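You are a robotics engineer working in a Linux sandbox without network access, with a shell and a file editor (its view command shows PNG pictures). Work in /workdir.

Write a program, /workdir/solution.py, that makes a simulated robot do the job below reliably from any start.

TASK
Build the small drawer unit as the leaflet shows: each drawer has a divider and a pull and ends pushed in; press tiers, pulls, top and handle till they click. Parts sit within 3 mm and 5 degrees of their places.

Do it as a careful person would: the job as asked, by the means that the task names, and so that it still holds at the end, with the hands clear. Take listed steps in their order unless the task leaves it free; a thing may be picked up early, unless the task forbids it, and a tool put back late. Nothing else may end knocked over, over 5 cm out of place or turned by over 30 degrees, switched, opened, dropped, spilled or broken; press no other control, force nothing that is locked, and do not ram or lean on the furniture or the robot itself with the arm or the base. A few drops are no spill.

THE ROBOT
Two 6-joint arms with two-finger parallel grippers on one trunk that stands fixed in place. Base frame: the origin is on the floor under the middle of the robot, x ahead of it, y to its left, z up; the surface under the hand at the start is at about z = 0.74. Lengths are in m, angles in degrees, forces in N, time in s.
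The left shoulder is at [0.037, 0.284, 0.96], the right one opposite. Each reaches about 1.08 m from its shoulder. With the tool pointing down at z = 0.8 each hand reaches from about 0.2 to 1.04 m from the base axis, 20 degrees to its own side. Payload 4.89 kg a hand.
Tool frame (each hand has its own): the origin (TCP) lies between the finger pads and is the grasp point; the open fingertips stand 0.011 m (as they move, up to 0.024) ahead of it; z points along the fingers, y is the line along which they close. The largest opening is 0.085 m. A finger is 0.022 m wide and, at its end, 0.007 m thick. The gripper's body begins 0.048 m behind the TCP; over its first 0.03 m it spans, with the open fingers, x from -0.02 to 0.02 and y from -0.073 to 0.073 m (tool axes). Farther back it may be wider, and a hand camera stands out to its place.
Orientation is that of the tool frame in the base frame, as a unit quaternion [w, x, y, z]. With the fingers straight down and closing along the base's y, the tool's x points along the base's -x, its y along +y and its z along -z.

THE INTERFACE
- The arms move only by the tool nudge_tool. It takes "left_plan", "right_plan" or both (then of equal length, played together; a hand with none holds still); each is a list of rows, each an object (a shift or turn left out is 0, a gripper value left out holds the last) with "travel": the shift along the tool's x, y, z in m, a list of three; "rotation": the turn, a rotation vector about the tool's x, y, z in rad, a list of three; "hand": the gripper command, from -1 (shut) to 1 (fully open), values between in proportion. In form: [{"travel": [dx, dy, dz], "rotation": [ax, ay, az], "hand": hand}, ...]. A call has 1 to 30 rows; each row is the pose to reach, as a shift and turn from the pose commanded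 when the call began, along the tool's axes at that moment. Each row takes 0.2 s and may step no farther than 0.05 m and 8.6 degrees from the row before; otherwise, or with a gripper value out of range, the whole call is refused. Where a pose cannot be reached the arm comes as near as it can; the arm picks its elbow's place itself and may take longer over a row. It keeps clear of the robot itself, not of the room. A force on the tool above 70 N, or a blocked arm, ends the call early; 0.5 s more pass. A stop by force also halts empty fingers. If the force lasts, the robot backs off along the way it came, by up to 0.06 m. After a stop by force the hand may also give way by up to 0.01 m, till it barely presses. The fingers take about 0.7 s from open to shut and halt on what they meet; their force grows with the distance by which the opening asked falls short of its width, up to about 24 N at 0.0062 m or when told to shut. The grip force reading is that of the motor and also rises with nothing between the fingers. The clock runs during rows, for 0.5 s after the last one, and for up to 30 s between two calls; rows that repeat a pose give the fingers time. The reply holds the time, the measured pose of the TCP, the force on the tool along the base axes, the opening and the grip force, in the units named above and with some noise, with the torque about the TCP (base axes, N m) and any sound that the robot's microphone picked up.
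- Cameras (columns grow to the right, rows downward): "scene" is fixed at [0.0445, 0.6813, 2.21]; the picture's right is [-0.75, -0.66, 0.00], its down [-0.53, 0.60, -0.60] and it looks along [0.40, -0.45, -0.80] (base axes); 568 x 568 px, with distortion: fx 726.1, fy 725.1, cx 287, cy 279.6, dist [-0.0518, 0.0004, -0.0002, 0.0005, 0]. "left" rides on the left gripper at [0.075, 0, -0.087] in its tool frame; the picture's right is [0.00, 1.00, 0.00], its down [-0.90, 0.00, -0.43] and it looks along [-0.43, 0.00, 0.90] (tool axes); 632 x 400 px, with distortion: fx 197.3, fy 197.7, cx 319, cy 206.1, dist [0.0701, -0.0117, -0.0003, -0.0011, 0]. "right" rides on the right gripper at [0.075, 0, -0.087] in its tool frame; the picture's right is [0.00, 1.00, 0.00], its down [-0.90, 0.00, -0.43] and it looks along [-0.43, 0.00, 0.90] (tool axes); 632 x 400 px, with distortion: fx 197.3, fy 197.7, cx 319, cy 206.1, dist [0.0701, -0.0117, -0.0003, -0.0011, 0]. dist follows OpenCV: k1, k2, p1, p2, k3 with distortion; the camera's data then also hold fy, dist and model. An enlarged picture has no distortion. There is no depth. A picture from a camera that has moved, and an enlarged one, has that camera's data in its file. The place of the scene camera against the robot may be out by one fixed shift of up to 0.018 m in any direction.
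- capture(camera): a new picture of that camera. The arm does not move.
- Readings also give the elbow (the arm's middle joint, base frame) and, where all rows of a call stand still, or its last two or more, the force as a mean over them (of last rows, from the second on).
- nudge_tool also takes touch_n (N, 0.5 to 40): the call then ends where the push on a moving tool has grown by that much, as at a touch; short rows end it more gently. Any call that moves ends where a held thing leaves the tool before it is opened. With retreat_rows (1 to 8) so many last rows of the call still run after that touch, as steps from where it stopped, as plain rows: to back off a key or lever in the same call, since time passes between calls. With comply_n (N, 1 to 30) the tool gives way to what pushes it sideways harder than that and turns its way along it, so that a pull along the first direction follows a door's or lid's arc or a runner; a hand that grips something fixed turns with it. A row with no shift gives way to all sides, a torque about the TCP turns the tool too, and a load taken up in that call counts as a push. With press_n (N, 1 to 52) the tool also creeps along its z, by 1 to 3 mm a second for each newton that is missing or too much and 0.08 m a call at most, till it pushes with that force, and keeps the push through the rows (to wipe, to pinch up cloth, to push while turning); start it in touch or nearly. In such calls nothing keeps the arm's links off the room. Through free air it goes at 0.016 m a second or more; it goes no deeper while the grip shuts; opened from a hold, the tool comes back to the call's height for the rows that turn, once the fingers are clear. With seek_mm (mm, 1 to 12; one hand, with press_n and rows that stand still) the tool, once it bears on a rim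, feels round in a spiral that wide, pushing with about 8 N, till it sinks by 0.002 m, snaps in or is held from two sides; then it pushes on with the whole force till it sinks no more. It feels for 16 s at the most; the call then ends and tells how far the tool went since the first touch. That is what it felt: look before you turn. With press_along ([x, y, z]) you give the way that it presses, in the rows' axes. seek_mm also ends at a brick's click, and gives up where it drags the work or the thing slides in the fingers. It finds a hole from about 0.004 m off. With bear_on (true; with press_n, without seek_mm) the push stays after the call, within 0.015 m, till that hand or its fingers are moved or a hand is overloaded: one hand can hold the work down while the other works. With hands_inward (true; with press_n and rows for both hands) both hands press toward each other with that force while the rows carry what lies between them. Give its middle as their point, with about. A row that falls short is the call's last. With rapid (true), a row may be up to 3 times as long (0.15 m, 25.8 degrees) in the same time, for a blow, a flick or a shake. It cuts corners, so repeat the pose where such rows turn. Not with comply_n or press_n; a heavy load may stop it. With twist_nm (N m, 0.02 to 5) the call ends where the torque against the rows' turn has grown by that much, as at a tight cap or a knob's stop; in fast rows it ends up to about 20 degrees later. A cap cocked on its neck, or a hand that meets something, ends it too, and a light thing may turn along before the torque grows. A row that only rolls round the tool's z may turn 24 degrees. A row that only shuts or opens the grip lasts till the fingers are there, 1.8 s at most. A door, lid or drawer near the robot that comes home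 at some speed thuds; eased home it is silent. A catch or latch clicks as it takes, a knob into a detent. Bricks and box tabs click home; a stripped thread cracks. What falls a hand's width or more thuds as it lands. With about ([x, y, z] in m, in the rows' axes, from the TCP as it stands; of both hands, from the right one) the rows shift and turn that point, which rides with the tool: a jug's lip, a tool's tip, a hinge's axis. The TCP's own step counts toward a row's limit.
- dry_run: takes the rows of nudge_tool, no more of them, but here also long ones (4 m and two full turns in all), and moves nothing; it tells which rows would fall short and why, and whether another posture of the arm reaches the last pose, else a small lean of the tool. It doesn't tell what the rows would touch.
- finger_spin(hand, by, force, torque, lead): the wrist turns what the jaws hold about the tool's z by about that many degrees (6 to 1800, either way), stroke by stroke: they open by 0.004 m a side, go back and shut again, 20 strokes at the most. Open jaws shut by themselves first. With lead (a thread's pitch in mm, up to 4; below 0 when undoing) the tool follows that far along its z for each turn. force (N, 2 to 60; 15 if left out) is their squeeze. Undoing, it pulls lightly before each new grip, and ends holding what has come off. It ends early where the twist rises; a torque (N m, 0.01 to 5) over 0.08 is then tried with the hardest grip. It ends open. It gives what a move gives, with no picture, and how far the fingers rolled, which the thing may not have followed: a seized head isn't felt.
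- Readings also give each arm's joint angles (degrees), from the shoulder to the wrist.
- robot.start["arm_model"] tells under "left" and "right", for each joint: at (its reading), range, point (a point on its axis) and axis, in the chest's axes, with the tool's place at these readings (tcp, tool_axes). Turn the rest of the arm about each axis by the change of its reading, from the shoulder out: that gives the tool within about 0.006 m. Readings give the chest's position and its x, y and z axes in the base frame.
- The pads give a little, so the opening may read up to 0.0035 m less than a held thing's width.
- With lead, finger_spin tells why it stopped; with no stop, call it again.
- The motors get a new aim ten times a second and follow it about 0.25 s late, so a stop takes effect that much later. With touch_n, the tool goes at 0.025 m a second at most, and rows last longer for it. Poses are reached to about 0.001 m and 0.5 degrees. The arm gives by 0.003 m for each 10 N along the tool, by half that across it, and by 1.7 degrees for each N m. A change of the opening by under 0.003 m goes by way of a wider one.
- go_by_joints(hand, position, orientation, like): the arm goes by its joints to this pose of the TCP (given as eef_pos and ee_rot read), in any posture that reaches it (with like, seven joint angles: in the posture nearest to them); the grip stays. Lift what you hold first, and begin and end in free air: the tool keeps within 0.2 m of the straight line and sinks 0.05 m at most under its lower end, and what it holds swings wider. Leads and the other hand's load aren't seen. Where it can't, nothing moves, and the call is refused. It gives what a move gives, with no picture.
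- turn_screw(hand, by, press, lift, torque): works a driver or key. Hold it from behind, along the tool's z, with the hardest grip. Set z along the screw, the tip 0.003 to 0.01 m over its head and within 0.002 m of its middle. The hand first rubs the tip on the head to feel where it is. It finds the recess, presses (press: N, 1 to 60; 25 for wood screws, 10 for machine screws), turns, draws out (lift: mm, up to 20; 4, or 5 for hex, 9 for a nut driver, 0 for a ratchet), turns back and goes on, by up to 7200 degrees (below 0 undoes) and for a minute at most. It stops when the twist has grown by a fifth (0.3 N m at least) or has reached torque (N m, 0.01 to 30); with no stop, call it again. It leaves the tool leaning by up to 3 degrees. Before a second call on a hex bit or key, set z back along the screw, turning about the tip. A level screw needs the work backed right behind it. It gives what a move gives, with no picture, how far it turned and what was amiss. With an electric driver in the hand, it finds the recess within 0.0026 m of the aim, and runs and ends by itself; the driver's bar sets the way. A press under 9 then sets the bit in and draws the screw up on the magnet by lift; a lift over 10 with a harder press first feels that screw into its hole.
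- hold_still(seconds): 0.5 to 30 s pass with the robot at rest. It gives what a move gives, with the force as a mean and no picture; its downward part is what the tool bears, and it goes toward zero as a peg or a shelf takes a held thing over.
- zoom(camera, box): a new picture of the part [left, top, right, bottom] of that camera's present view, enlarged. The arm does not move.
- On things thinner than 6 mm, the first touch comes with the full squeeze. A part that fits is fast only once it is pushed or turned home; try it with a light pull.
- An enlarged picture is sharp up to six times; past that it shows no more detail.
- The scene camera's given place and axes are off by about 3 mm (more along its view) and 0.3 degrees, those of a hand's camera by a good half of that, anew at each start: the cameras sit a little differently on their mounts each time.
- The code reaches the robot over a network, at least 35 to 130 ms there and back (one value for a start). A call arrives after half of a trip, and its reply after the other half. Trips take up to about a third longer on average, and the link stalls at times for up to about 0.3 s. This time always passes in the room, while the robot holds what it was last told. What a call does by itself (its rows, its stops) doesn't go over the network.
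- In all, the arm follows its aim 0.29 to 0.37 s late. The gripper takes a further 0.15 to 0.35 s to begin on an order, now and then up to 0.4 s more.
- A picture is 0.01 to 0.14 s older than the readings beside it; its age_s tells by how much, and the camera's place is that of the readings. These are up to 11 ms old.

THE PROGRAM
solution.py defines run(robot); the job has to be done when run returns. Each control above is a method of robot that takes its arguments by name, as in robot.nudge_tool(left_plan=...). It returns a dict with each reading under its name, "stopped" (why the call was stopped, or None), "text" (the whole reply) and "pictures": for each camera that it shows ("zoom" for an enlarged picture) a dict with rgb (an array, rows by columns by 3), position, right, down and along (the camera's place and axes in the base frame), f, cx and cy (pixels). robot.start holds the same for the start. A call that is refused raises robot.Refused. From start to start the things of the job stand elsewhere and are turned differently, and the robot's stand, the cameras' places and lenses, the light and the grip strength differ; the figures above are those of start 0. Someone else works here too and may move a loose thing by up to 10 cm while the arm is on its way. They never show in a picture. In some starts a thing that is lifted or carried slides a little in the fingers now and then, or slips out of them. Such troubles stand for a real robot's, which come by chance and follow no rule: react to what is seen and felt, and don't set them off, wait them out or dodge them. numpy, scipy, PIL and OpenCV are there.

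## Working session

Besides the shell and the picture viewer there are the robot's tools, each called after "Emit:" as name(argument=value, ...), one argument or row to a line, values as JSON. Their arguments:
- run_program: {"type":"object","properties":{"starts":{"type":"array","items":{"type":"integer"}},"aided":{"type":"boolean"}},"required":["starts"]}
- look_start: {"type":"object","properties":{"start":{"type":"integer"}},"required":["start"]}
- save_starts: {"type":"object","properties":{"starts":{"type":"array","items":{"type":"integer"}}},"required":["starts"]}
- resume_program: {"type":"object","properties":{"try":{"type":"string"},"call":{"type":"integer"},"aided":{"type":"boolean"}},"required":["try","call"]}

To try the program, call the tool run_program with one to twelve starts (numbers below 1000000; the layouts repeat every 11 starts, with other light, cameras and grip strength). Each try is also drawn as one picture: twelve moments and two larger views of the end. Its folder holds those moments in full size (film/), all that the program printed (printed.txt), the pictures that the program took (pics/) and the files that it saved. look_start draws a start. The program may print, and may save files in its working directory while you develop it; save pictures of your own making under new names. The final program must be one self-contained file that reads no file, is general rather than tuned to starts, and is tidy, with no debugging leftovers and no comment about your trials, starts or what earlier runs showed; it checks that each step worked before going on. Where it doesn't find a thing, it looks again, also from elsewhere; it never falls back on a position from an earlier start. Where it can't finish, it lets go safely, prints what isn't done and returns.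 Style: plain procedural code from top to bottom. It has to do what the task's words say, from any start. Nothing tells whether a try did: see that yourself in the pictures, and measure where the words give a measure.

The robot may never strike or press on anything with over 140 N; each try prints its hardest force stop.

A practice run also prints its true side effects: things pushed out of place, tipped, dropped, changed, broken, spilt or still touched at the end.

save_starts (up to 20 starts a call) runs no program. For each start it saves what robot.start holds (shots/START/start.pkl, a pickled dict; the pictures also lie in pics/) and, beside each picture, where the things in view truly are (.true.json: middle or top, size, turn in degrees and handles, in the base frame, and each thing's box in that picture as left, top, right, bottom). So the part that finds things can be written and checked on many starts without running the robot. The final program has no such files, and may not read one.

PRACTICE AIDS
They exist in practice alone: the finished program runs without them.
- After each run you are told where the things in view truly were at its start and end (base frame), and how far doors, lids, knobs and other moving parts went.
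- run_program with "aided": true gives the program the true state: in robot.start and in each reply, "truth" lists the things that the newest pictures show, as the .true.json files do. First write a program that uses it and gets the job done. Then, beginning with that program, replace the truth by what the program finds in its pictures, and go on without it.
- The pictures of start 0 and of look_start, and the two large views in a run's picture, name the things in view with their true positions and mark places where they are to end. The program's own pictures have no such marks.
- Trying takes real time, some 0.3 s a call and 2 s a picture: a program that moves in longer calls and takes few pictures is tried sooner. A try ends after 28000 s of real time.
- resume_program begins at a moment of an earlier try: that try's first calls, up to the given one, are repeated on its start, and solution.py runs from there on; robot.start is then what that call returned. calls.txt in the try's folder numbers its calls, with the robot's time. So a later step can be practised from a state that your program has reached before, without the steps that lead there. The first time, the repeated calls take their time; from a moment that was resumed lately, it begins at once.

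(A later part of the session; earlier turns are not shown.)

```bash
cd /workdir && cat dev/p4_find.py
```

```text
# -------------------------------------------------------------- the survey

# Stops of both hands: x, the left and the right y, height, yaw and tilt.
SURVEYS = (
    [(0.775, 0.36, -0.16, 0.28, 0, 0), (0.895, 0.36, -0.16, 0.28, 0, 15),
     (0.895, 0.1, -0.42, 0.28, 0, 15), (0.775, 0.1, -0.42, 0.28, 0, 0)],
    [(0.72, 0.05, -0.52, 0.27, -30, 0), (0.88, 0.2, -0.52, 0.27, 0, 20),
     (0.86, 0.24, -0.29, 0.27, -60, 0), (0.72, 0.24, -0.29, 0.27, 60, 0)])
CLOSE_VIEWS = [(0.76, 0.2, -0.26, 0.16, -115, 0), (0.78, 0.2, -0.26, 0.17, 0, 10), (0.76, 0.22, -0.28, 0.16, 115, 0)]


def list_parts():
    for colour in ("grey", "yellow", "purple"):
        new_part(colour + " tier", "tier", colour)
    new_part("top tray", "tray", "white")
    for kind, colour in (("drawer", "white"), ("pull", "teal")):
        for number in (1, 2, 3):
            new_part("%s %d" % (kind, number), kind, colour)
    rack = new_part("rack", "rack", "wood")
    for slot in range(3):
        mount(new_part("divider %d" % (slot + 1), "divider", "grey"), rack, pose((0, 0.035 * slot, 0.006)))
    new_part("handle", "handle", "grey")


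def overview(stops):
    """Both hands take a picture at each stop."""
    pictures = []
    for x, left_y, right_y, height, yaw, tilt in stops:
        goals = {hand: pose((x, y, world["table"] + height), tool_axes(yaw * SIDE[hand], tilt))
                 for hand, y in zip(HANDS, (left_y, right_y))}
        paths = {hand: sweep(hand, world["aim"][hand], goal) for hand, goal in goals.items()}
        if play({hand: path + path[-1:] for hand, path in paths.items()}) and world["reply"]["stopped"]:
            raise RuntimeError("the hands were stopped during the survey")
        for hand in HANDS:
            lens = world["lens"][hand]
            pictures.append(snap(hand, (lens["cx"] - 190, 0, lens["cx"] + 190, 240)))
    return pictures


def find(part, pictures):
    """Looks for an upright part, with all that rests on it."""
    rack, last = named("rack"), part["last"]
    if part["placed"]:
        top = max((copy for copy in with_riders(part, np.eye(4)) if copy["kind"] in HOLLOW),
                  key=lambda copy: copy["pose"][2, 3])
        tops = proposals(top, pictures, world["table"] + top["pose"][2, 3], (last[:3, 3], 0.15), 8)
        poses = [min((place @ pose(axes=turn(UP, yaw)) @ inverse(top["pose"]) for yaw in (0, 180)),
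                     key=lambda each: apart(last, each)[1]) for place in tops]
    elif part["kind"] == "handle" and rack["pose"] is not None:
        holes = rack["pose"] @ pose((0, 0.107, 0.007))
        poses = [holes] + proposals(part, pictures, world["table"] + 0.016, (holes[:3, 3], 0.06), 8)
    else:
        poses = proposals(part, pictures, world["table"], ((0.9, 0.0), 1.0), 12)
    place, quality = best_pose(part, pictures, poses)
    if quality > 0.2:
        put(part, place)


def confirm(part, pictures):
    """Checks that a part, and what lies loose on it, is about where it was; if not, it is lost."""
    place, quality = best_pose(part, pictures, [part["pose"]])
    if quality < 0.2:
        return lose(part)
    put(part, place)
    if part["base"] is not None:
        part["seat"] = inverse(part["base"]["pose"]) @ place


# ------------------------------------------------------------- fallen parts

LOOK_ALIKES = ({"white", "grey"}, {"hand", "grey"}, {"hand", "white"}, {"wood", "yellow"})


def paint(image, picture, frame, boxes, value):
    """Fills the outlines of the boxes, a little grown."""
    boxes = boxes + 0.002 * np.tile((-1, 1), 3)
    corners = boxes[:, [(x, y, z) for x in (0, 1) for y in (2, 3) for z in (4, 5)]]
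    for spots in np.clip(8 * pixels(picture, carry(frame, corners)), -1e6, 1e6).astype(np.int32):
        cv2.fillConvexPoly(image, cv2.convexHull(spots), value, shift=3)


def evidence(picture, part):
    """A half-size picture: 1 where only the part explains a colour, -1 where it isn't, 0 where it may hide."""
    bare, other_colour, like_colour, white_floor, grey_ground = range(5)
    blocks = []
    for frame, boxes, _, colour in covers_in(picture, [part]):
        alike = colour == part["colour"] or {colour, part["colour"]} in LOOK_ALIKES
        for box in boxes:
            floor = min(box[1] - box[0], box[3] - box[2]) > 0.07 and box[5] < 0.02 and frame[2, 2] > 0.99
            label = like_colour if alike else bare if floor else other_colour
            if floor and (colour, part["colour"]) == ("white", "grey"):
                label = white_floor
            if (colour, part["colour"]) == ("grey", "white"):
                label = grey_ground
            blocks.append((carry(frame, box.reshape(3, 2).T)[:, 2].max(), frame, box, label))
    labels = np.zeros(picture["rgb"].shape[:2], np.uint8)
    for _, frame, box, label in sorted(blocks, key=lambda block: block[0]):
        paint(labels, picture, frame, box[None], label)
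    shown, light = 2 * colour_mask(picture, part["colour"]) - 1, tints(picture)[..., 2]
    lit = cv2.dilate(light * (labels == white_floor), np.ones((int(0.15 * picture["f"]),) * 2, np.uint8))
    values = np.choose(labels, [shown, np.maximum(shown, 0), 0 * shown, np.clip((lit - light - 0.5) / 0.25, -1, 1),
                                np.maximum(shown, 0) * (1 - colour_mask(picture, "grey"))])
    return {"hand": picture["hand"], "tools": picture["tools"], "rgb": cv2.pyrDown(values),
            "f": picture["f"] / 2, "cx": picture["cx"] / 2, "cy": picture["cy"] / 2}


def new_edges(picture, part):
    """The edges that no known thing explains, at half size: a smooth field of twice the angle across them."""
    dx, dy = (cv2.Sobel(shades(picture), -1, *way) / 4 for way in ((1, 0), (0, 1)))
    slope = np.sqrt((dx * dx + dy * dy).sum(2)) + 1e-6
    sharp = np.clip((slope - cv2.GaussianBlur(slope, (0, 0), 2.5)) / 0.04, 0, 1)
    field = np.dstack([(dx * dx - dy * dy).sum(2), 2 * (dx * dy).sum(2)]) * (sharp / slope ** 2)[..., None]
    for other in others_than(part):
        for spot in edge_samples([other], np.eye(4), picture, 1)[1]:
            cv2.circle(field, (round(spot[0]), round(spot[1])), 4, (0, 0), -1)
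    for frame, boxes, _, _ in covers_in(picture, world["parts"]):
        paint(field, picture, frame, boxes, (0, 0))
    return sum(weight * cv2.GaussianBlur(cv2.pyrDown(field), (0, 0), blur) for weight, blur in ((1.3, 1.0), (3.5, 4.0)))


def gap_to_all(points, part):
    """How far points are from whatever the part could rest on."""
    return np.minimum(np.minimum(points[:, 2] - world["table"], gap_to_room(points) + 0.008),
                      gap_to_parts(points, others_than(part), 0.08))


def likely_spots(part, views):
    """Points at which all views show the part's colour, the likeliest first: near the way that it was carried."""
    size = np.linalg.norm(part["shape"]["high"] - part["shape"]["low"])
    heights, levels = np.arange(0.003, 0.2, 0.007), []
    for height in heights:
        ground = table_grid(MAP_STEP, height)
        total, count = 0, 0
        for view in views:
            spots = pixels(view, ground)
            total, count = total + in_frame(view, spots) * sample(view["rgb"], spots), count + in_frame(view, spots)
        level = (world["margin"] > 0) * np.maximum(0, total / (count + 1)) ** 2
        points = ground[level > 0]
        supported, free = gap_to_all(points, part) < size / 3, gap_to_room(points) > size / 12 - 0.009
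        level[level > 0] *= supported * np.where(free, 1, 0.1)
        levels.append(level)
    field = ndimage.gaussian_filter(np.dstack(levels), (size / 6 / MAP_STEP, size / 6 / MAP_STEP, 0.8))
    if part["last"] is not None:
        trail = np.linspace(part["taken_at"], carry(part["last"], part["shape"]["middle"]), 20)
        away = np.linalg.norm((ground[:, :, None] - trail)[..., :2], axis=3).min(2)
        field *= 0.15 + 0.85 * np.exp(-(away[..., None] / 0.1) ** 2)
    found = []
    while len(found) < 4 and field.max() > 0.002:
        i, j, k = np.unravel_index(field.argmax(), field.shape)
        found.append(table_grid(MAP_STEP, heights[k])[i, j])
        field[np.linalg.norm((ground - found[-1])[..., :2], axis=2) < size / 2 + 0.02] = 0
    return found


def likeness(part, views, axes, middles):
    """How well the part, in each of many poses, covers what the views show of its colour and of new edges."""
    shape = part["shape"]
    skin, points, ahead = (middles[:, None] + (each - shape["middle"]) @ axes.transpose(0, 2, 1) for each in (
        shape["probes"], shape["points"][:70], shape["points"][:70] + MM * shape["along"][:70]))
    total = -100 * np.maximum(0, world["table"] - skin[..., 2].min(1))
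    for view in views:
        spots = pixels(view, points)
        dx, dy = np.moveaxis(pixels(view, ahead) - spots, -1, 0)
        even, odd = np.moveaxis(sample(view["edges"], spots), -1, 0)
        edges = (even * (dy * dy - dx * dx) - odd * 2 * dx * dy) / (dx * dx + dy * dy + 0.05)
        total += (sample(view["rgb"], pixels(view, skin)) + 1.5 * in_frame(view, spots) * edges).mean(1) / len(views)
    return total


def match_colour(part, views, spot):
    """Unlike poses near the spot, some level and some in any turn, at which the part suits the views best."""
    shape, rng = part["shape"], world["rng"]
    level = [turn(UP, yaw) @ turn(axis, angle) for yaw in range(0, 360, 6)
             for axis, angle in (((1, 0, 0), 0), ((1, 0, 0), 90), ((1, 0, 0), 180), ((1, 0, 0), 270), ((0, 1, 0), 90))]
    found = []
    for axes, freedom in ((np.array(level), UP), (Rotation.random(900, 0).as_matrix(), np.ones(3))):
        middles, best = np.tile(spot, (len(axes), 1)), np.full(len(axes), -np.inf)
        for scale in np.geomspace(1, 0.1, 130):
            steps = scale * rng.standard_normal((len(axes), 6)) * (rng.random((len(axes), 6)) < 0.5)
            turned = Rotation.from_rotvec(0.25 * freedom * steps[:, 3:]).as_matrix() @ axes
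            moved = middles + (0.005 + 0.06 * shape["high"][0]) * steps[:, :3]
            tried = likeness(part, views, turned, moved)
            better = tried > best
            axes[better], middles[better], best[better] = turned[better], moved[better], tried[better]
            keep = np.argsort(-best)[:max(100, int(0.98 * len(axes)))]
            axes, middles, best = axes[keep], middles[keep], best[keep]
        unlike = []
        for each, middle in zip(axes, middles):
            if all(np.abs((each * other[:3, :3]).sum(0)).min() < 0.97 for other in unlike):
                unlike.append(pose(middle - each @ shape["middle"], each))
        found += unlike[:5]
    return found


def fit_freely(part, pictures, poses):
    """Of the poses and their half turns, each fitted in every way, the one that explains most edges, and its fit."""
    def fitted(place, shift, swing, rough):
        result = fit_at(part, place, pictures, [shift] * 3 + [swing] * 3, rough)
        return result["move"] @ place, result

    def half_turns(place):
        return [place] + [spun(place, carry(place, part["shape"]["middle"]), axis, 180) for axis in place[:3, :3].T]

    def worst_first(options):
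        return sorted(options, key=lambda option: option[1]["gain"])

    swing = 5 if part["kind"] == "pull" else 3
    ranked = worst_first(fitted(each, 3, swing, True) for place in poses for each in half_turns(place))
    best = worst_first(fitted(place, 1.5, swing / 2, False) for place, _ in ranked[-4:])[-1]
    return worst_first(fitted(place, 1.5, swing / 2, False) for place in half_turns(best[0]))[-1]


def look_around(part, spot):
    """Pictures of a spot from four sides."""
    marker, pictures = dict(part, pose=pose(spot - part["shape"]["middle"])), []
    for _ in range(4):
        options = [(viewpoint(hand, [marker], pictures), hand) for hand in HANDS]
        if any(view for view, _ in options):
            (_, tool), hand = min((option for option in options if option[0]), key=lambda option: option[0][0])
            travel(hand, tool)
            pictures.append(look(hand, [marker], 0.045))
    return pictures


def recognise(part, spot, pictures, far_views):
    """Notes how the part lies, and in which other part if any, if the pictures show it near the spot."""
    views = [dict(evidence(picture, part), edges=new_edges(picture, part)) for picture in pictures]
    spot = next((each for each in likely_spots(part, views + far_views) if np.linalg.norm(each - spot) < 0.08), spot)
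    place, result = fit_freely(part, pictures, match_colour(part, views, spot))
    if (not is_sound(result, 0.52) or not -0.012 < gap_to_all(carry(place, part["shape"]["skin"]), part).min() < 0.006
            or likeness(part, views, place[None, :3, :3], carry(place, [part["shape"]["middle"]])) < 0.7):
        return
    if part["kind"] == "divider":
        middle, face = carry(place, part["shape"]["middle"]), place[:3, 1] * np.sign(place[2, 1])
        if face[2] > np.cos(np.radians(4)):
            place = spun(place, middle, np.cross(face, UP), np.degrees(1))
        if place[2, 2] < 0:
            place = spun(place, middle, place[:3, 0], 180)
    part["astray"] = True
    put(part, place)
    for other in sorted(others_than(part), key=lambda other: other["pose"][2, 3]):
        inside = np.abs(carry(inverse(other["pose"]), centre_of(part))[:2]) < 0.9 * other["shape"]["high"][:2]
        if other["kind"] in HOLLOW and inside.all() and other["pose"][2, 3] < centre_of(part)[2] - 0.002:
            mount(part, other, inverse(other["pose"]) @ place)


def hunt(part, pictures):
    """Looks closely wherever a missing part's colour shows; the part may lie in any way."""
    far_views = [evidence(picture, part) for picture in pictures]
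    for spot in likely_spots(part, far_views):
        if part["pose"] is None:
            recognise(part, spot, look_around(part, spot), far_views)


def survey():
    """Finds out where every part is, looking from more places if one is missing. Returns the pictures."""
    pictures = overview(SURVEYS[0])
    if not world["tint"]:
        learn_table_tint(pictures)
        outline_table(pictures)
    for part in mounted_on(None):
        if part["pose"] is not None and not holder_of(part):
            confirm(part, pictures)
    for stops in ([], SURVEYS[1]):
        missing = [part for part in mounted_on(None) if part["pose"] is None and not part["astray"]]
        pictures += overview(stops) if missing else []
        for part in missing:
            find(part, pictures)
    for part in mounted_on(None):
        if part["placed"] and part["pose"] is None:
            put(part, part["last"])
    for part in others_than():
        if part["base"] is not None and not part["placed"]:
            confirm(part, pictures)
    return pictures
```

```bash
cd /workdir && cat dev/p6_build.py
```

```text
# ------------------------------------------------------------------ joining

# Where each kind of part sits on its base, and how far above that it first meets the base.
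SEATS = {"drawer": (0, -0.001, 0.003), "pull": (0, -0.06957, 0.018), "divider": (0, 0.0121, 0.0024),
         "tier": (0, 0, 0.044), "tray": (0, 0, 0.044), "handle": (0, 0, 0.0043)}
RIMS = {"drawer": 0.047, "pull": 0.018, "divider": 0.034, "tier": 0.006, "tray": 0.006, "handle": 0.009}
# A part that is stopped between these heights over its seat may slide in along a chamfer, if pushed on with this force.
CHAMFERS = {"drawer": (0.006, 0.02, 4), "pull": (0.0035, 0.01, 5), "divider": (0.006, 0.02, 4),
            "tier": (0.0035, 0.008, 8), "tray": (0.0035, 0.008, 8), "handle": (0.0035, 0.012, 9)}
PRESS_SPOTS = {"pull": (0, 0.006, 0.018), "tier": (0, 0, 0.003), "tray": (0, 0, 0.003), "handle": (0, 0, 0.0407)}

# Drawers and dividers go in leaning, so that one lower edge finds its wall first: that edge's x, z and the lean.
LEANING = {"drawer": [(42.5, 50, 6), (42.5, 36, 6), (46, 36, 6), (46, 36, 0), (45, 30, 0), (45, -4, 0)],
           "divider": [(40, 39, 6), (40, 28, 6), (43.2, 28, 6), (43.2, 28, 0), (42.4, 22, 0), (42.4, -4, 0)]}

# Offsets in mm at which a part is tried in turn; those that lean find their x by themselves.
SEARCH = [(0, 0), (0, 0), (0, 1), (0, -1), (1, 0), (-1, 0), (0, 1.9), (0, -1.9),
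          (1, 1), (-1, -1), (1, -1), (-1, 1), (1.9, 0), (-1.9, 0)]
LEANING_SEARCH = [(0, 0), (0, -0.9), (0, 0.9), (0, 0), (0, -1.8), (0, 1.8),
                  (-1.2, -0.5), (1.2, 0.5), (-1.2, 0.9), (1.2, -0.9)]


def way_in(kind):
    """Where a part is lowered, from its seat: a drawer comes down further forward, and then slides in."""
    return pose((0, -0.02 * (kind == "drawer"), 0))


def descent(kind):
    """The poses, from its seat, through which a part is lowered."""
    if kind not in LEANING:
        return [pose(-0.002 * UP)]
    edge = pose((-SHAPES[kind]["high"][0], 0, 0))
    return [pose((x * MM, 0, z * MM), turn((0, 1, 0), lean)) @ edge for x, z, lean in LEANING[kind]]


def plan_joining(part, base):
    place = base["pose"] @ pose(SEATS[part["kind"]])
    places = [place, place @ pose(axes=turn(UP, 180))] if part["kind"] in SYMMETRIC else [place]
    return plan_move(part, places, 36, way_in(part["kind"]))


def insert(part, base, seat):
    """Lowers the held part onto its seat; where it lands on a rim it is lifted and tried again."""
    hand, kind = holder_of(part), part["kind"]
    entry, gate = seat @ way_in(kind), pose((RIMS[kind] + 0.005) * UP)
    travel(hand, shifted(base["pose"] @ entry @ gate, 0.022 * UP) @ inverse(part["grip"]))
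    watch(OTHER[hand], [part, base])
    for attempt, (x, y) in enumerate(LEANING_SEARCH if kind in LEANING else SEARCH):
        if attempt % 2 == 0:
            pictures = [look(hand, [part], 0.03 if kind == "pull" else 0.015), look(OTHER[hand], [part, base])]
            refit_in_hand(hand, pictures)
            if kind in TWO_FACED and attempt == 0:
                check_front(hand, pictures)
            if not follow(base, pictures):
                raise RuntimeError("the %s is not where it was" % base["name"])
            if plan_joining(part, base) is None:
                raise RuntimeError("the %s sits badly in the fingers" % part["name"])
        aim = base["pose"] @ entry @ pose((x * MM, y * MM, 0))
        clicks = world["clicks"]
        if guide(hand, [shifted(aim @ gate, 0.022 * UP * (attempt == 0)), aim @ gate], 0.004, touch_n=6):
            raise RuntimeError("the %s was stopped above its seat" % part["name"])
        steps = [aim @ step for step in descent(kind)]
        guide(hand, steps, 0.0025, touch_n=3)
        low, high, force = CHAMFERS[kind]
        if low < part["pose"][2, 3] - aim[2, 3] < high and world["clicks"] <= clicks:
            guide(hand, steps[-1:], 0.0015, touch_n=force)
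        if opening_of(hand) < 0.0007:
            raise RuntimeError("the %s has left the fingers" % part["name"])
        height = part["pose"][2, 3] - aim[2, 3]
        if height < (0.01 if kind in LEANING else 0.0035) or world["clicks"] > clicks:
            break
        guide(hand, [shifted(part["pose"], (gate[2, 3] - height + 0.002) * UP)], 0.004)
    else:
        raise RuntimeError("the %s does not go onto its seat" % part["name"])
    if kind == "drawer":
        guide(hand, [base["pose"] @ place @ pose((0, MM, height + MM)) for place in (entry, seat)], touch_n=4)
    let_go(hand)


def fingertip_plan(spots, ways, fits=lambda tool: True):
    """The best hand and pose, if any, for the shut fingertips to touch one of the spots, pointing one of the ways."""
    for spot in spots:
        options = []
        for hand, axes in itertools.product(HANDS, ways):
            tool = pose(spot - axes[:, 2] * tip_ahead(0), axes)
            near = tool @ pose(-0.012 * UP)
            cost = max(strain(hand, tool), strain(hand, shifted(near, 0.06 * UP)))
            if np.isfinite(cost) and clearance(near, 0, others_than()) > 0.003 and fits(tool):
                distance, angle = apart(world["aim"][hand], near)
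                options.append((cost + 5 * distance + angle / 200 + lean_of(tool) / 30, hand, tool))
        if options:
            return min(options, key=lambda option: option[0])[1:]
    return None, None


def ways_out(part):
    """Level shifts of a part, first those that run into nothing, keep it supported, and leave most room around it."""
    others, centre = others_than(part), centre_of(part)
    skin = carry(part["pose"], part["shape"]["skin"]) + 0.002 * UP
    foot = np.r_[centre[:2], skin[:, 2].min()]
    walls = np.vstack([carry(other["pose"], other["shape"]["skin"]) for other in others])
    options = []
    for length, yaw in itertools.product((0.008, 0.016, 0.028, 0.045), range(0, 360, 30)):
        shift = length * turn(UP, yaw)[:, 0]
        spot, distances = (foot + shift)[None], np.linalg.norm((walls - foot - shift)[:, :2], axis=1)
        room = sum(distances[walls[:, 2] > foot[2] + height].min(initial=enough)
                   for height, enough in ((0.002, 0.045), (0.05, 0.08)))
        room += min(0.05, gap_to_room(spot)[0]) + 2 * min(0.06, table_margin(spot)[0])
        reach = min(np.linalg.norm(spot[0, :2] - world["arms"][hand]["base"][:2]) for hand in HANDS)
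        depth = max(-gap_to_parts(skin + share * shift, others, 0.0).min() for share in np.linspace(0.2, 1, 9))
        cost = 20 * depth + 3 * gap_to_all(spot, part)[0] + max(0, reach - 0.8) - room
        options.append((cost + 0.012 * world["rng"].random(), shift))
    return [shift for _, shift in sorted(options, key=lambda option: option[0])]


def drag(part, shift):
    """Slides a part along with the shut fingertips on its top. Returns whether they get at it."""
    skin, centre = carry(part["pose"], box_skin(part["shape"]["boxes"], 0.003)), centre_of(part)
    spots = [centre + distance * shift / np.linalg.norm(shift) for distance in (0, 0.004, 0.008, 0.012)]
    for spot in spots:
        spot[2] = skin[np.argsort(np.linalg.norm((skin - spot)[:, :2], axis=1))[:60], 2].max()
    hand, tool = fingertip_plan(
        spots, [tool_axes(yaw, tilt) for yaw in range(0, 360, 15) for tilt in (0, -15, 15, 30, 45)],
        lambda each: all(clearance(shifted(each, 0.003 * UP + step), 0, others_than(part)) > 0.002
                         for step in (0, shift, 0.03 * UP)))
    if hand is None:
        return False
    travel(hand, shifted(tool, 0.07 * UP), 0)
    go(hand, shifted(tool, 0.008 * UP), 0.008, touch_n=4)
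    if go(hand, shifted(tool, -0.008 * UP), 0.001, touch_n=3):
        go(hand, shifted(world["aim"][hand], shift - 0.7 * MM * UP), 0.003, touch_n=10)
    go(hand, within_reach(hand, shifted(world["aim"][hand], 0.07 * UP)), 0.008)
    return True


def tug(part, shift):
    """Shifts a part in a loose grasp. Returns whether there is one."""
    for hand, grasp in itertools.islice(picks_of(part, [] if lies_flat(part) else loose_grasps_on(part)), 20):
        tool = part["pose"] @ grasp["tool"]
        gaps = [clearance(shifted(tool, share * shift), grasp["opening"], others_than(part)) for share in (0.5, 1)]
        if min(gaps) > 0.0016:
            travel(hand, lifted(part, part["pose"], tool), grasp["opening"])
            go(hand, tool, 0.005, touch_n=4)
            set_fingers(hand, 0)
            go(hand, shifted(world["aim"][hand], shift + 2 * MM * UP), 0.004, touch_n=6)
            set_fingers(hand, grasp["opening"])
            go(hand, within_reach(hand, lifted(part, part["pose"], world["aim"][hand])), 0.008, touch_n=10)
            return True
    return False


def dislodge(part):
    """Shifts a part that no proper grasp gets at, and looks how it lies then."""
    for shift in ways_out(part)[:10]:
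        if tug(part, shift) or drag(part, shift):
            break
    else:
        raise RuntimeError("the fingers don't get at the %s" % part["name"])
    spot, base = centre_of(part) + shift, part["base"]
    lose(part)
    pictures = look_around(part, spot)
    if base is None or follow(base, pictures):
        recognise(part, spot, pictures, [])
    if part["pose"] is None:
        raise RuntimeError("the %s is not seen after shifting it" % part["name"])


def press(part):
    """Presses a part down with the shut fingertips, ever harder, till it clicks."""
    hand, tool = fingertip_plan(carry(part["pose"], [PRESS_SPOTS[part["kind"]]]),
                                [tool_axes(yaw_of(part["pose"]) + yaw) for yaw in (0, 90, 180, 270)])
    if hand is None:
        raise RuntimeError("the fingertips don't get at the %s" % part["name"])
    above, clicks = shifted(tool, 0.06 * UP), world["clicks"]
    travel(hand, above, 0)
    go(hand, shifted(tool, 0.008 * UP), 0.012, touch_n=5)
    for depth in (3, 6, 10, 15):
        if go(hand, shifted(tool, -depth * MM * UP), 0.002) or world["clicks"] > clicks:
            break
    play({hand: straight(world["aim"][hand], shifted(tool, 0.004 * UP), 0.003) + straight(tool, above, 0.015)})
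    return hand


def inspect(part, base, seat, hand):
    """Looks how a part lies on its base. Returns how far that is from its seat, in m and degrees, if it is seen."""
    pictures = [look(hand, [part], 0.03 if part["kind"] == "pull" else 0.015), look(OTHER[hand], [part, base])]
    follow(base, pictures)
    result, home = {"edges": -1.0}, base["pose"] @ seat
    left_at = shifted(home, (part["pose"] - home)[:3, 3] * (1, 1, 0))
    for place in (home, left_at, shifted(home, RIMS[part["kind"]] * UP)):
        if result["edges"] < 0.62:
            other = fit_at(part, place, pictures, (1.2, 1.2, 1.5, 1.5, 1.5, 1))
            if other["edges"] > result["edges"] + 0.04:
                result = dict(other, place=other["move"] @ place)
    if not is_sound(result, 0.35):
        return np.inf, np.inf
    mount(part, base, inverse(base["pose"]) @ result["place"])
    return apart(seat, part["seat"])


def join(part, base, plan):
    """Sets a part onto its base, presses it if it has to click, and checks how it sits."""
    hand, seat = plan["hand"], inverse(base["pose"]) @ plan["place"]
    if not holder_of(part):
        pick_up(part, plan)
    clicking, clicks = part["kind"] in PRESS_SPOTS, world["clicks"]
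    insert(part, base, seat)
    distance, angle = inspect(part, base, seat, hand)
    if clicking and world["clicks"] <= clicks and distance < 0.004:
        distance, angle = inspect(part, base, seat, press(part))
    if world["clicks"] <= clicks and (distance > (0.0015 if clicking else 0.004) or angle > 4):
        part["astray"] = True
        raise RuntimeError("the %s does not sit right" % part["name"])
    part.update(placed=True, fast=clicking, astray=False)
    if part["kind"] == "drawer":
        seat = upright(*part["seat"][:2, 3], seat[2, 3], yaw_of(part["seat"]))
    mount(part, base, seat)


def push_in(drawer):
    """Pushes a drawer home by its pull."""
    front = drawer["base"]["pose"]
    inward = front[:3, 1]
    knob = carry(drawer["pose"] @ pose(SEATS["pull"]), (0, -0.012, 0.009))
    hand, tool = fingertip_plan([knob - 0.006 * inward - 0.006 * UP],
                                [tool_axes(yaw_of(front) + 90, tilt) for tilt in (45, 55)])
    if hand is None:
        raise RuntimeError("the fingertips don't get at the %s" % drawer["name"])
    back = shifted(tool, -0.02 * inward)
    travel(hand, shifted(back, -0.02 * inward), 0)
    go(hand, back, 0.005)
    go(hand, shifted(tool, (standing_out(drawer) + 0.002) * inward), 0.002, touch_n=6)
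    mount(drawer, drawer["base"], pose(SEATS["drawer"]))
    go(hand, shifted(back, -0.02 * inward), 0.005)


def drawers_out(limit):
    """Looks at the front of the unit. Returns the drawers that stand out by more than the limit, top one first."""
    drawers = [part for part in world["parts"] if part["kind"] == "drawer" and part["placed"]]
    pulls = [part for part in world["parts"] if part["kind"] == "pull" and part["placed"]]
    rest_hands()
    for hand in HANDS:
        watch(hand, pulls)
    pictures = [look(hand, drawers + pulls, 0.02) for hand in HANDS]
    seen = [drawer for drawer in sorted(drawers, key=lambda each: -each["pose"][2, 3]) if follow(drawer, pictures)]
    out = [drawer for drawer in seen if standing_out(drawer) > limit]
    if not out and len(seen) < len(drawers):
        raise RuntimeError("not every drawer is seen in the unit")
    return out


# ------------------------------------------------------------------ the job

def still_to_do():
    """The leaflet's steps that are left: the name or kind of each part, and the part that it goes onto."""
    def fitted(kind, base):
        return next((part for part in world["parts"] if part["kind"] == kind and part["placed"]
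                     and base is not None and part["base"] is base), None)

    steps, base = [], None
    for name in ("grey tier", "purple tier", "yellow tier", "top tray", "handle"):
        part = named(name)
        steps += [] if part["placed"] else [(name, base)]
        if part["kind"] == "tier":
            drawer = fitted("drawer", part)
            steps += [(kind, onto) for kind, onto in (("drawer", part), ("pull", drawer), ("divider", drawer))
                      if fitted(kind, onto) is None]
        base = part
    return steps


def rearrange(part, then=lambda moved: True):
    """Makes one move toward having a part where then(part) holds.

    The part is stood on a free place, passed to the other hand, or laid where
    that is possible; failing these, room is made around it.
    """
    plan = plan_parking(part, then)
    if plan:
        return set_down(part, plan)
    plan = plan_handover(part)
    if plan:
        return hand_over(part, plan)
    if holder_of(part):
        return lay_down(holder_of(part))
    part["astray"] = True
    plan = part["pose"][2, 2] < 0.9 and plan_parking(part, plan_handover, as_it_lies(part))
    if plan:
        return set_down(part, plan)
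    skin = carry(part["pose"], part["shape"]["skin"])
    for other in sorted(others_than(part), key=lambda other: gap_to_parts(skin, [other], 0.2).min()):
        movable = not other["placed"] and not mounted_on(other)
        plan = movable and gap_to_parts(skin, [other], 0.05).min() < 0.04 and plan_parking(other)
        if plan:
            return set_down(other, plan)
    return dislodge(part)


def lay_foundation(grey):
    """Makes one move toward having the grey tier on a clear site."""
    if "site" not in world:
        world["site"] = choose_site()
    site = world["site"]
    if in_the_way(site):
        return rearrange(grey if holder_of(grey) else in_the_way(site)[0])
    plan = plan_move(grey, [site], rescue=grey["astray"])
    if plan is None:
        return rearrange(grey, lambda moved: plan_move(moved, [site]))
    set_down(grey, plan)
    grey["placed"] = True


def is_entangled(part):
    """Whether a part lies in, on or against one that isn't kept in the rack."""
    others = [other for other in others_than(part) if other["kind"] in STEADY]
    return gap_to_parts(carry(part["pose"], part["shape"]["skin"]), others).min() < 0.005


def advance(wanted, base):
    """Makes one move toward the next step. What is in a hand comes first, then what has fallen."""
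    parts = [part for part in others_than() if wanted in (part["name"], part["kind"]) and not part["placed"]]
    if not parts:
        raise RuntimeError("no %s is to be seen" % wanted)
    fallen = [part for part in others_than() if part["astray"]
              and (part["kind"] in STEADY or part["kind"] == wanted and is_entangled(part))]
    urgent = [part for part in others_than() if holder_of(part)] or fallen
    if urgent and all(urgent[0] is not part for part in parts):
        return rearrange(urgent[0])
    if base is None:
        return lay_foundation(parts[0])
    parts.sort(key=lambda part: not part["astray"])
    parts = urgent[:1] or [part for part in parts if part["base"] is base] or parts
    plans = [(plan_joining(part, base), part) for part in parts]
    if any(plan for plan, _ in plans):
        plan, part = min((each for each in plans if each[0]), key=lambda each: each[0]["cost"])
        return join(part, base, plan)
    blockers = in_the_way(named("grey tier")["pose"])
    if blockers and not urgent:
        return rearrange(blockers[0])
    return rearrange(parts[0], lambda moved: plan_joining(moved, base))


def rest_hands():
    """Takes both hands up and out of the way."""
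    for hand in sorted(HANDS, key=lambda each: -world["aim"][each][2, 3]):
        travel(hand, resting_tool(hand))


def back_off():
    """Notes what has slipped out of the fingers, and draws the hands away from whatever they are close to."""
    for hand, part in world["held"].items():
        if part is not None:
            set_fingers(hand, 0)
            if opening_of(hand) < 0.0007:
                lose(part)
                world["held"][hand], part["astray"] = None, True
    for hand in sorted(HANDS, key=lambda each: world["held"][each] is not None):
        tool, load = tool_at(hand), world["held"][hand]
        if gap_between_arms(hand, tool, tool_at(OTHER[hand])) < 0:
            go(hand, tool @ pose(-0.1 * UP), 0.01, touch_n=20)
        elif clearance(tool, opening_of(hand), others_than(load), load) < 0.015:
            go(hand, within_reach(hand, shifted(tool, 0.06 * UP)), 0.006, touch_n=20)


def take_stock():
    """Finds out where everything is, at the start or after a step went wrong."""
    if world["calibrated"]:
        back_off()
        for hand, part in world["held"].items():
            if part is not None and (world["setbacks"] > 1 or not fingers_hold(hand, part["grasp"])):
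                lay_down(hand)
        rest_hands()
        pictures = survey()
    else:
        pictures = survey() + overview(CLOSE_VIEWS)
        calibrate(pictures, 3.0)
        for part in mounted_on(None):
            if part["pose"] is not None:
                confirm(part, pictures)
        calibrate(pictures, 1.0)
        world["calibrated"] = True
        map_obstacles(pictures)
    for part in mounted_on(None):
        if part["pose"] is None and part["kind"] != "rack":
            hunt(part, pictures)
    if all(part["pose"] is not None for part in world["parts"]):
        map_obstacles(pictures)


def run(robot):
    begin(robot)
    list_parts()
    unsure, finished, moves = True, False, collections.Counter()
    while not finished and moves[len(still_to_do())] < 14 and world["setbacks"] < 6:
        steps = still_to_do()
        moves[len(steps)] += 1
        try:
            if unsure:
                take_stock()
            if steps:
                advance(*steps[0])
            else:
                drawers = drawers_out(0.9 * MM if moves[0] < 2 else 1.7 * MM)
                for drawer in drawers:
                    push_in(drawer)
                finished = not drawers
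            unsure, world["setbacks"] = False, 0
        except (RuntimeError, ValueError, robot.Refused) as trouble:
            print("Trouble:", trouble)
            unsure, world["setbacks"] = True, world["setbacks"] + 1
    for hand in HANDS:
        try:
            if world["held"][hand] is not None:
                lay_down(hand)
            travel(hand, resting_tool(hand))
        except (RuntimeError, ValueError, robot.Refused) as trouble:
            print("Trouble:", trouble)
    left = [name for name, _ in still_to_do()] + ["pushing the drawers in"]
    print("Done." if finished else "Not done: " + ", ".join(left))
```

```bash
cd /workdir && grep -n "" runs/030_start49/log.txt | awk -F: '$1>0' | grep -n -i -E "likely|recognise|likeness|hunt|take_stock|left the tool" | cut -c1-330 | tail -70
```

```text
702:702:>> take_stock None
715:715:== state 442 hunt divider 1 real 1751
716:716:>> hunt divider 1
717:717:<< likely_spots [[785.0, -15.0, 827.0], [695.0, -75.0, 827.0], [740.0, -130.0, 820.0], [720.0, -15.0, 827.0]]
722:722:== state 450 recognise divider 1 real 1781
723:723:>> recognise ([785.0, -15.0, 827.0], [([755.0, -68.0, 805.0], -92.0, 0), ([756.0, -69.0, 761.0], -92.0, 0)])
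724:724:<< likely_spots [[770.0, -115.0, 841.0], [705.0, -115.0, 834.0], [795.0, 60.0, 757.0], [695.0, -45.0, 883.0]]
727:727:<< fit_freely  likeness 0.19
728:728:<< recognise None
733:733:== state 458 recognise divider 1 real 1825
734:734:>> recognise ([695.0, -75.0, 827.0], [([755.0, -68.0, 805.0], -92.0, 0), ([756.0, -69.0, 761.0], -92.0, 0)])
735:735:<< likely_spots [[780.0, -110.0, 848.0], [695.0, -80.0, 827.0], [780.0, -15.0, 827.0], [1085.0, 445.0, 813.0]]
738:738:<< recognise None
743:743:== state 466 recognise divider 1 real 1869
744:744:>> recognise ([740.0, -130.0, 820.0], [([755.0, -68.0, 805.0], -92.0, 0), ([756.0, -69.0, 761.0], -92.0, 0)])
745:745:<< likely_spots [[785.0, -20.0, 827.0], [720.0, -20.0, 834.0], [720.0, -125.0, 743.0], [1085.0, 445.0, 813.0]]
748:748:<< fit_freely  likeness 0.55
749:749:<< recognise None
754:754:== state 474 recognise divider 1 real 1914
755:755:>> recognise ([720.0, -15.0, 827.0], [([755.0, -68.0, 805.0], -92.0, 0), ([756.0, -69.0, 761.0], -92.0, 0)])
756:756:<< likely_spots [[775.0, -125.0, 834.0], [790.0, -45.0, 883.0], [1075.0, 445.0, 813.0], [695.0, -95.0, 890.0]]
759:759:<< fit_freely  likeness 0.15
760:760:<< recognise None
761:761:<< hunt None
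771:771:>> take_stock None
784:784:== state 488 hunt divider 1 real 1964
785:785:>> hunt divider 1
786:786:<< likely_spots [[740.0, -130.0, 827.0], [695.0, -75.0, 827.0], [785.0, -15.0, 827.0], [720.0, -15.0, 827.0]]
793:793:== state 498 recognise divider 1 real 2000
794:794:>> recognise ([740.0, -130.0, 827.0], [([755.0, -68.0, 805.0], -92.0, 0), ([756.0, -69.0, 761.0], -92.0, 0)])
795:795:<< likely_spots [[790.0, -25.0, 848.0], [695.0, -80.0, 820.0], [705.0, -10.0, 827.0], [1090.0, 445.0, 813.0]]
798:798:<< fit_freely  likeness 0.30
799:799:<< recognise None
804:804:== state 506 recognise divider 1 real 2043
805:805:>> recognise ([695.0, -75.0, 827.0], [([755.0, -68.0, 805.0], -92.0, 0), ([756.0, -69.0, 761.0], -92.0, 0)])
806:806:<< likely_spots [[765.0, -10.0, 813.0], [740.0, -130.0, 834.0], [805.0, -120.0, 841.0], [700.0, -15.0, 827.0]]
809:809:<< fit_freely  likeness 0.60
810:810:<< recognise None
815:815:== state 514 recognise divider 1 real 2082
816:816:>> recognise ([785.0, -15.0, 827.0], [([755.0, -68.0, 805.0], -92.0, 0), ([756.0, -69.0, 761.0], -92.0, 0)])
817:817:<< likely_spots [[695.0, -95.0, 890.0], [780.0, -120.0, 841.0], [790.0, -20.0, 834.0], [705.0, -30.0, 876.0]]
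820:820:<< fit_freely  likeness 0.16
821:821:<< recognise None
826:826:== state 522 recognise divider 1 real 2133
827:827:>> recognise ([720.0, -15.0, 827.0], [([755.0, -68.0, 805.0], -92.0, 0), ([756.0, -69.0, 761.0], -92.0, 0)])
828:828:<< likely_spots [[720.0, -120.0, 834.0], [785.0, -115.0, 855.0], [1080.0, 445.0, 813.0], [790.0, -20.0, 834.0]]
831:831:<< recognise None
832:832:<< hunt None
842:842:>> take_stock None
855:855:== state 536 hunt divider 1 real 2187
856:856:>> hunt divider 1
857:857:<< likely_spots [[745.0, -130.0, 827.0], [785.0, -15.0, 827.0], [695.0, -80.0, 827.0], [720.0, -15.0, 827.0]]
864:864:== state 546 recognise divider 1 real 2229
865:865:>> recognise ([745.0, -130.0, 827.0], [([755.0, -68.0, 805.0], -92.0, 0), ([756.0, -69.0, 761.0], -92.0, 0)])
866:866:<< likely_spots [[790.0, -25.0, 848.0], [695.0, -80.0, 820.0], [705.0, -10.0, 827.0], [1085.0, 445.0, 820.0]]
869:869:<< fit_freely  likeness 0.29
870:870:<< recognise None
875:875:== state 554 recognise divider 1 real 2280
876:876:>> recognise ([785.0, -15.0, 827.0], [([755.0, -68.0, 805.0], -92.0, 0), ([756.0, -69.0, 761.0], -92.0, 0)])
877:877:<< likely_spots [[765.0, -120.0, 834.0], [695.0, -85.0, 876.0], [1085.0, 445.0, 813.0], [790.0, -20.0, 834.0]]
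880:880:<< recognise None
885:885:== state 562 recognise divider 1 real 2326
886:886:>> recognise ([695.0, -80.0, 827.0], [([755.0, -68.0, 805.0], -92.0, 0), ([756.0, -69.0, 761.0], -92.0, 0)])
887:887:<< likely_spots [[765.0, -15.0, 834.0], [750.0, -130.0, 827.0], [700.0, -45.0, 883.0], [1085.0, 445.0, 820.0]]
890:890:<< recognise None
895:895:== state 570 recognise divider 1 real 2374
896:896:>> recognise ([720.0, -15.0, 827.0], [([755.0, -68.0, 805.0], -92.0, 0), ([756.0, -69.0, 761.0], -92.0, 0)])
897:897:<< likely_spots [[760.0, -110.0, 855.0], [1080.0, 445.0, 813.0], [695.0, -115.0, 841.0], [785.0, -25.0, 834.0]]
900:900:<< recognise None
901:901:<< hunt None
```

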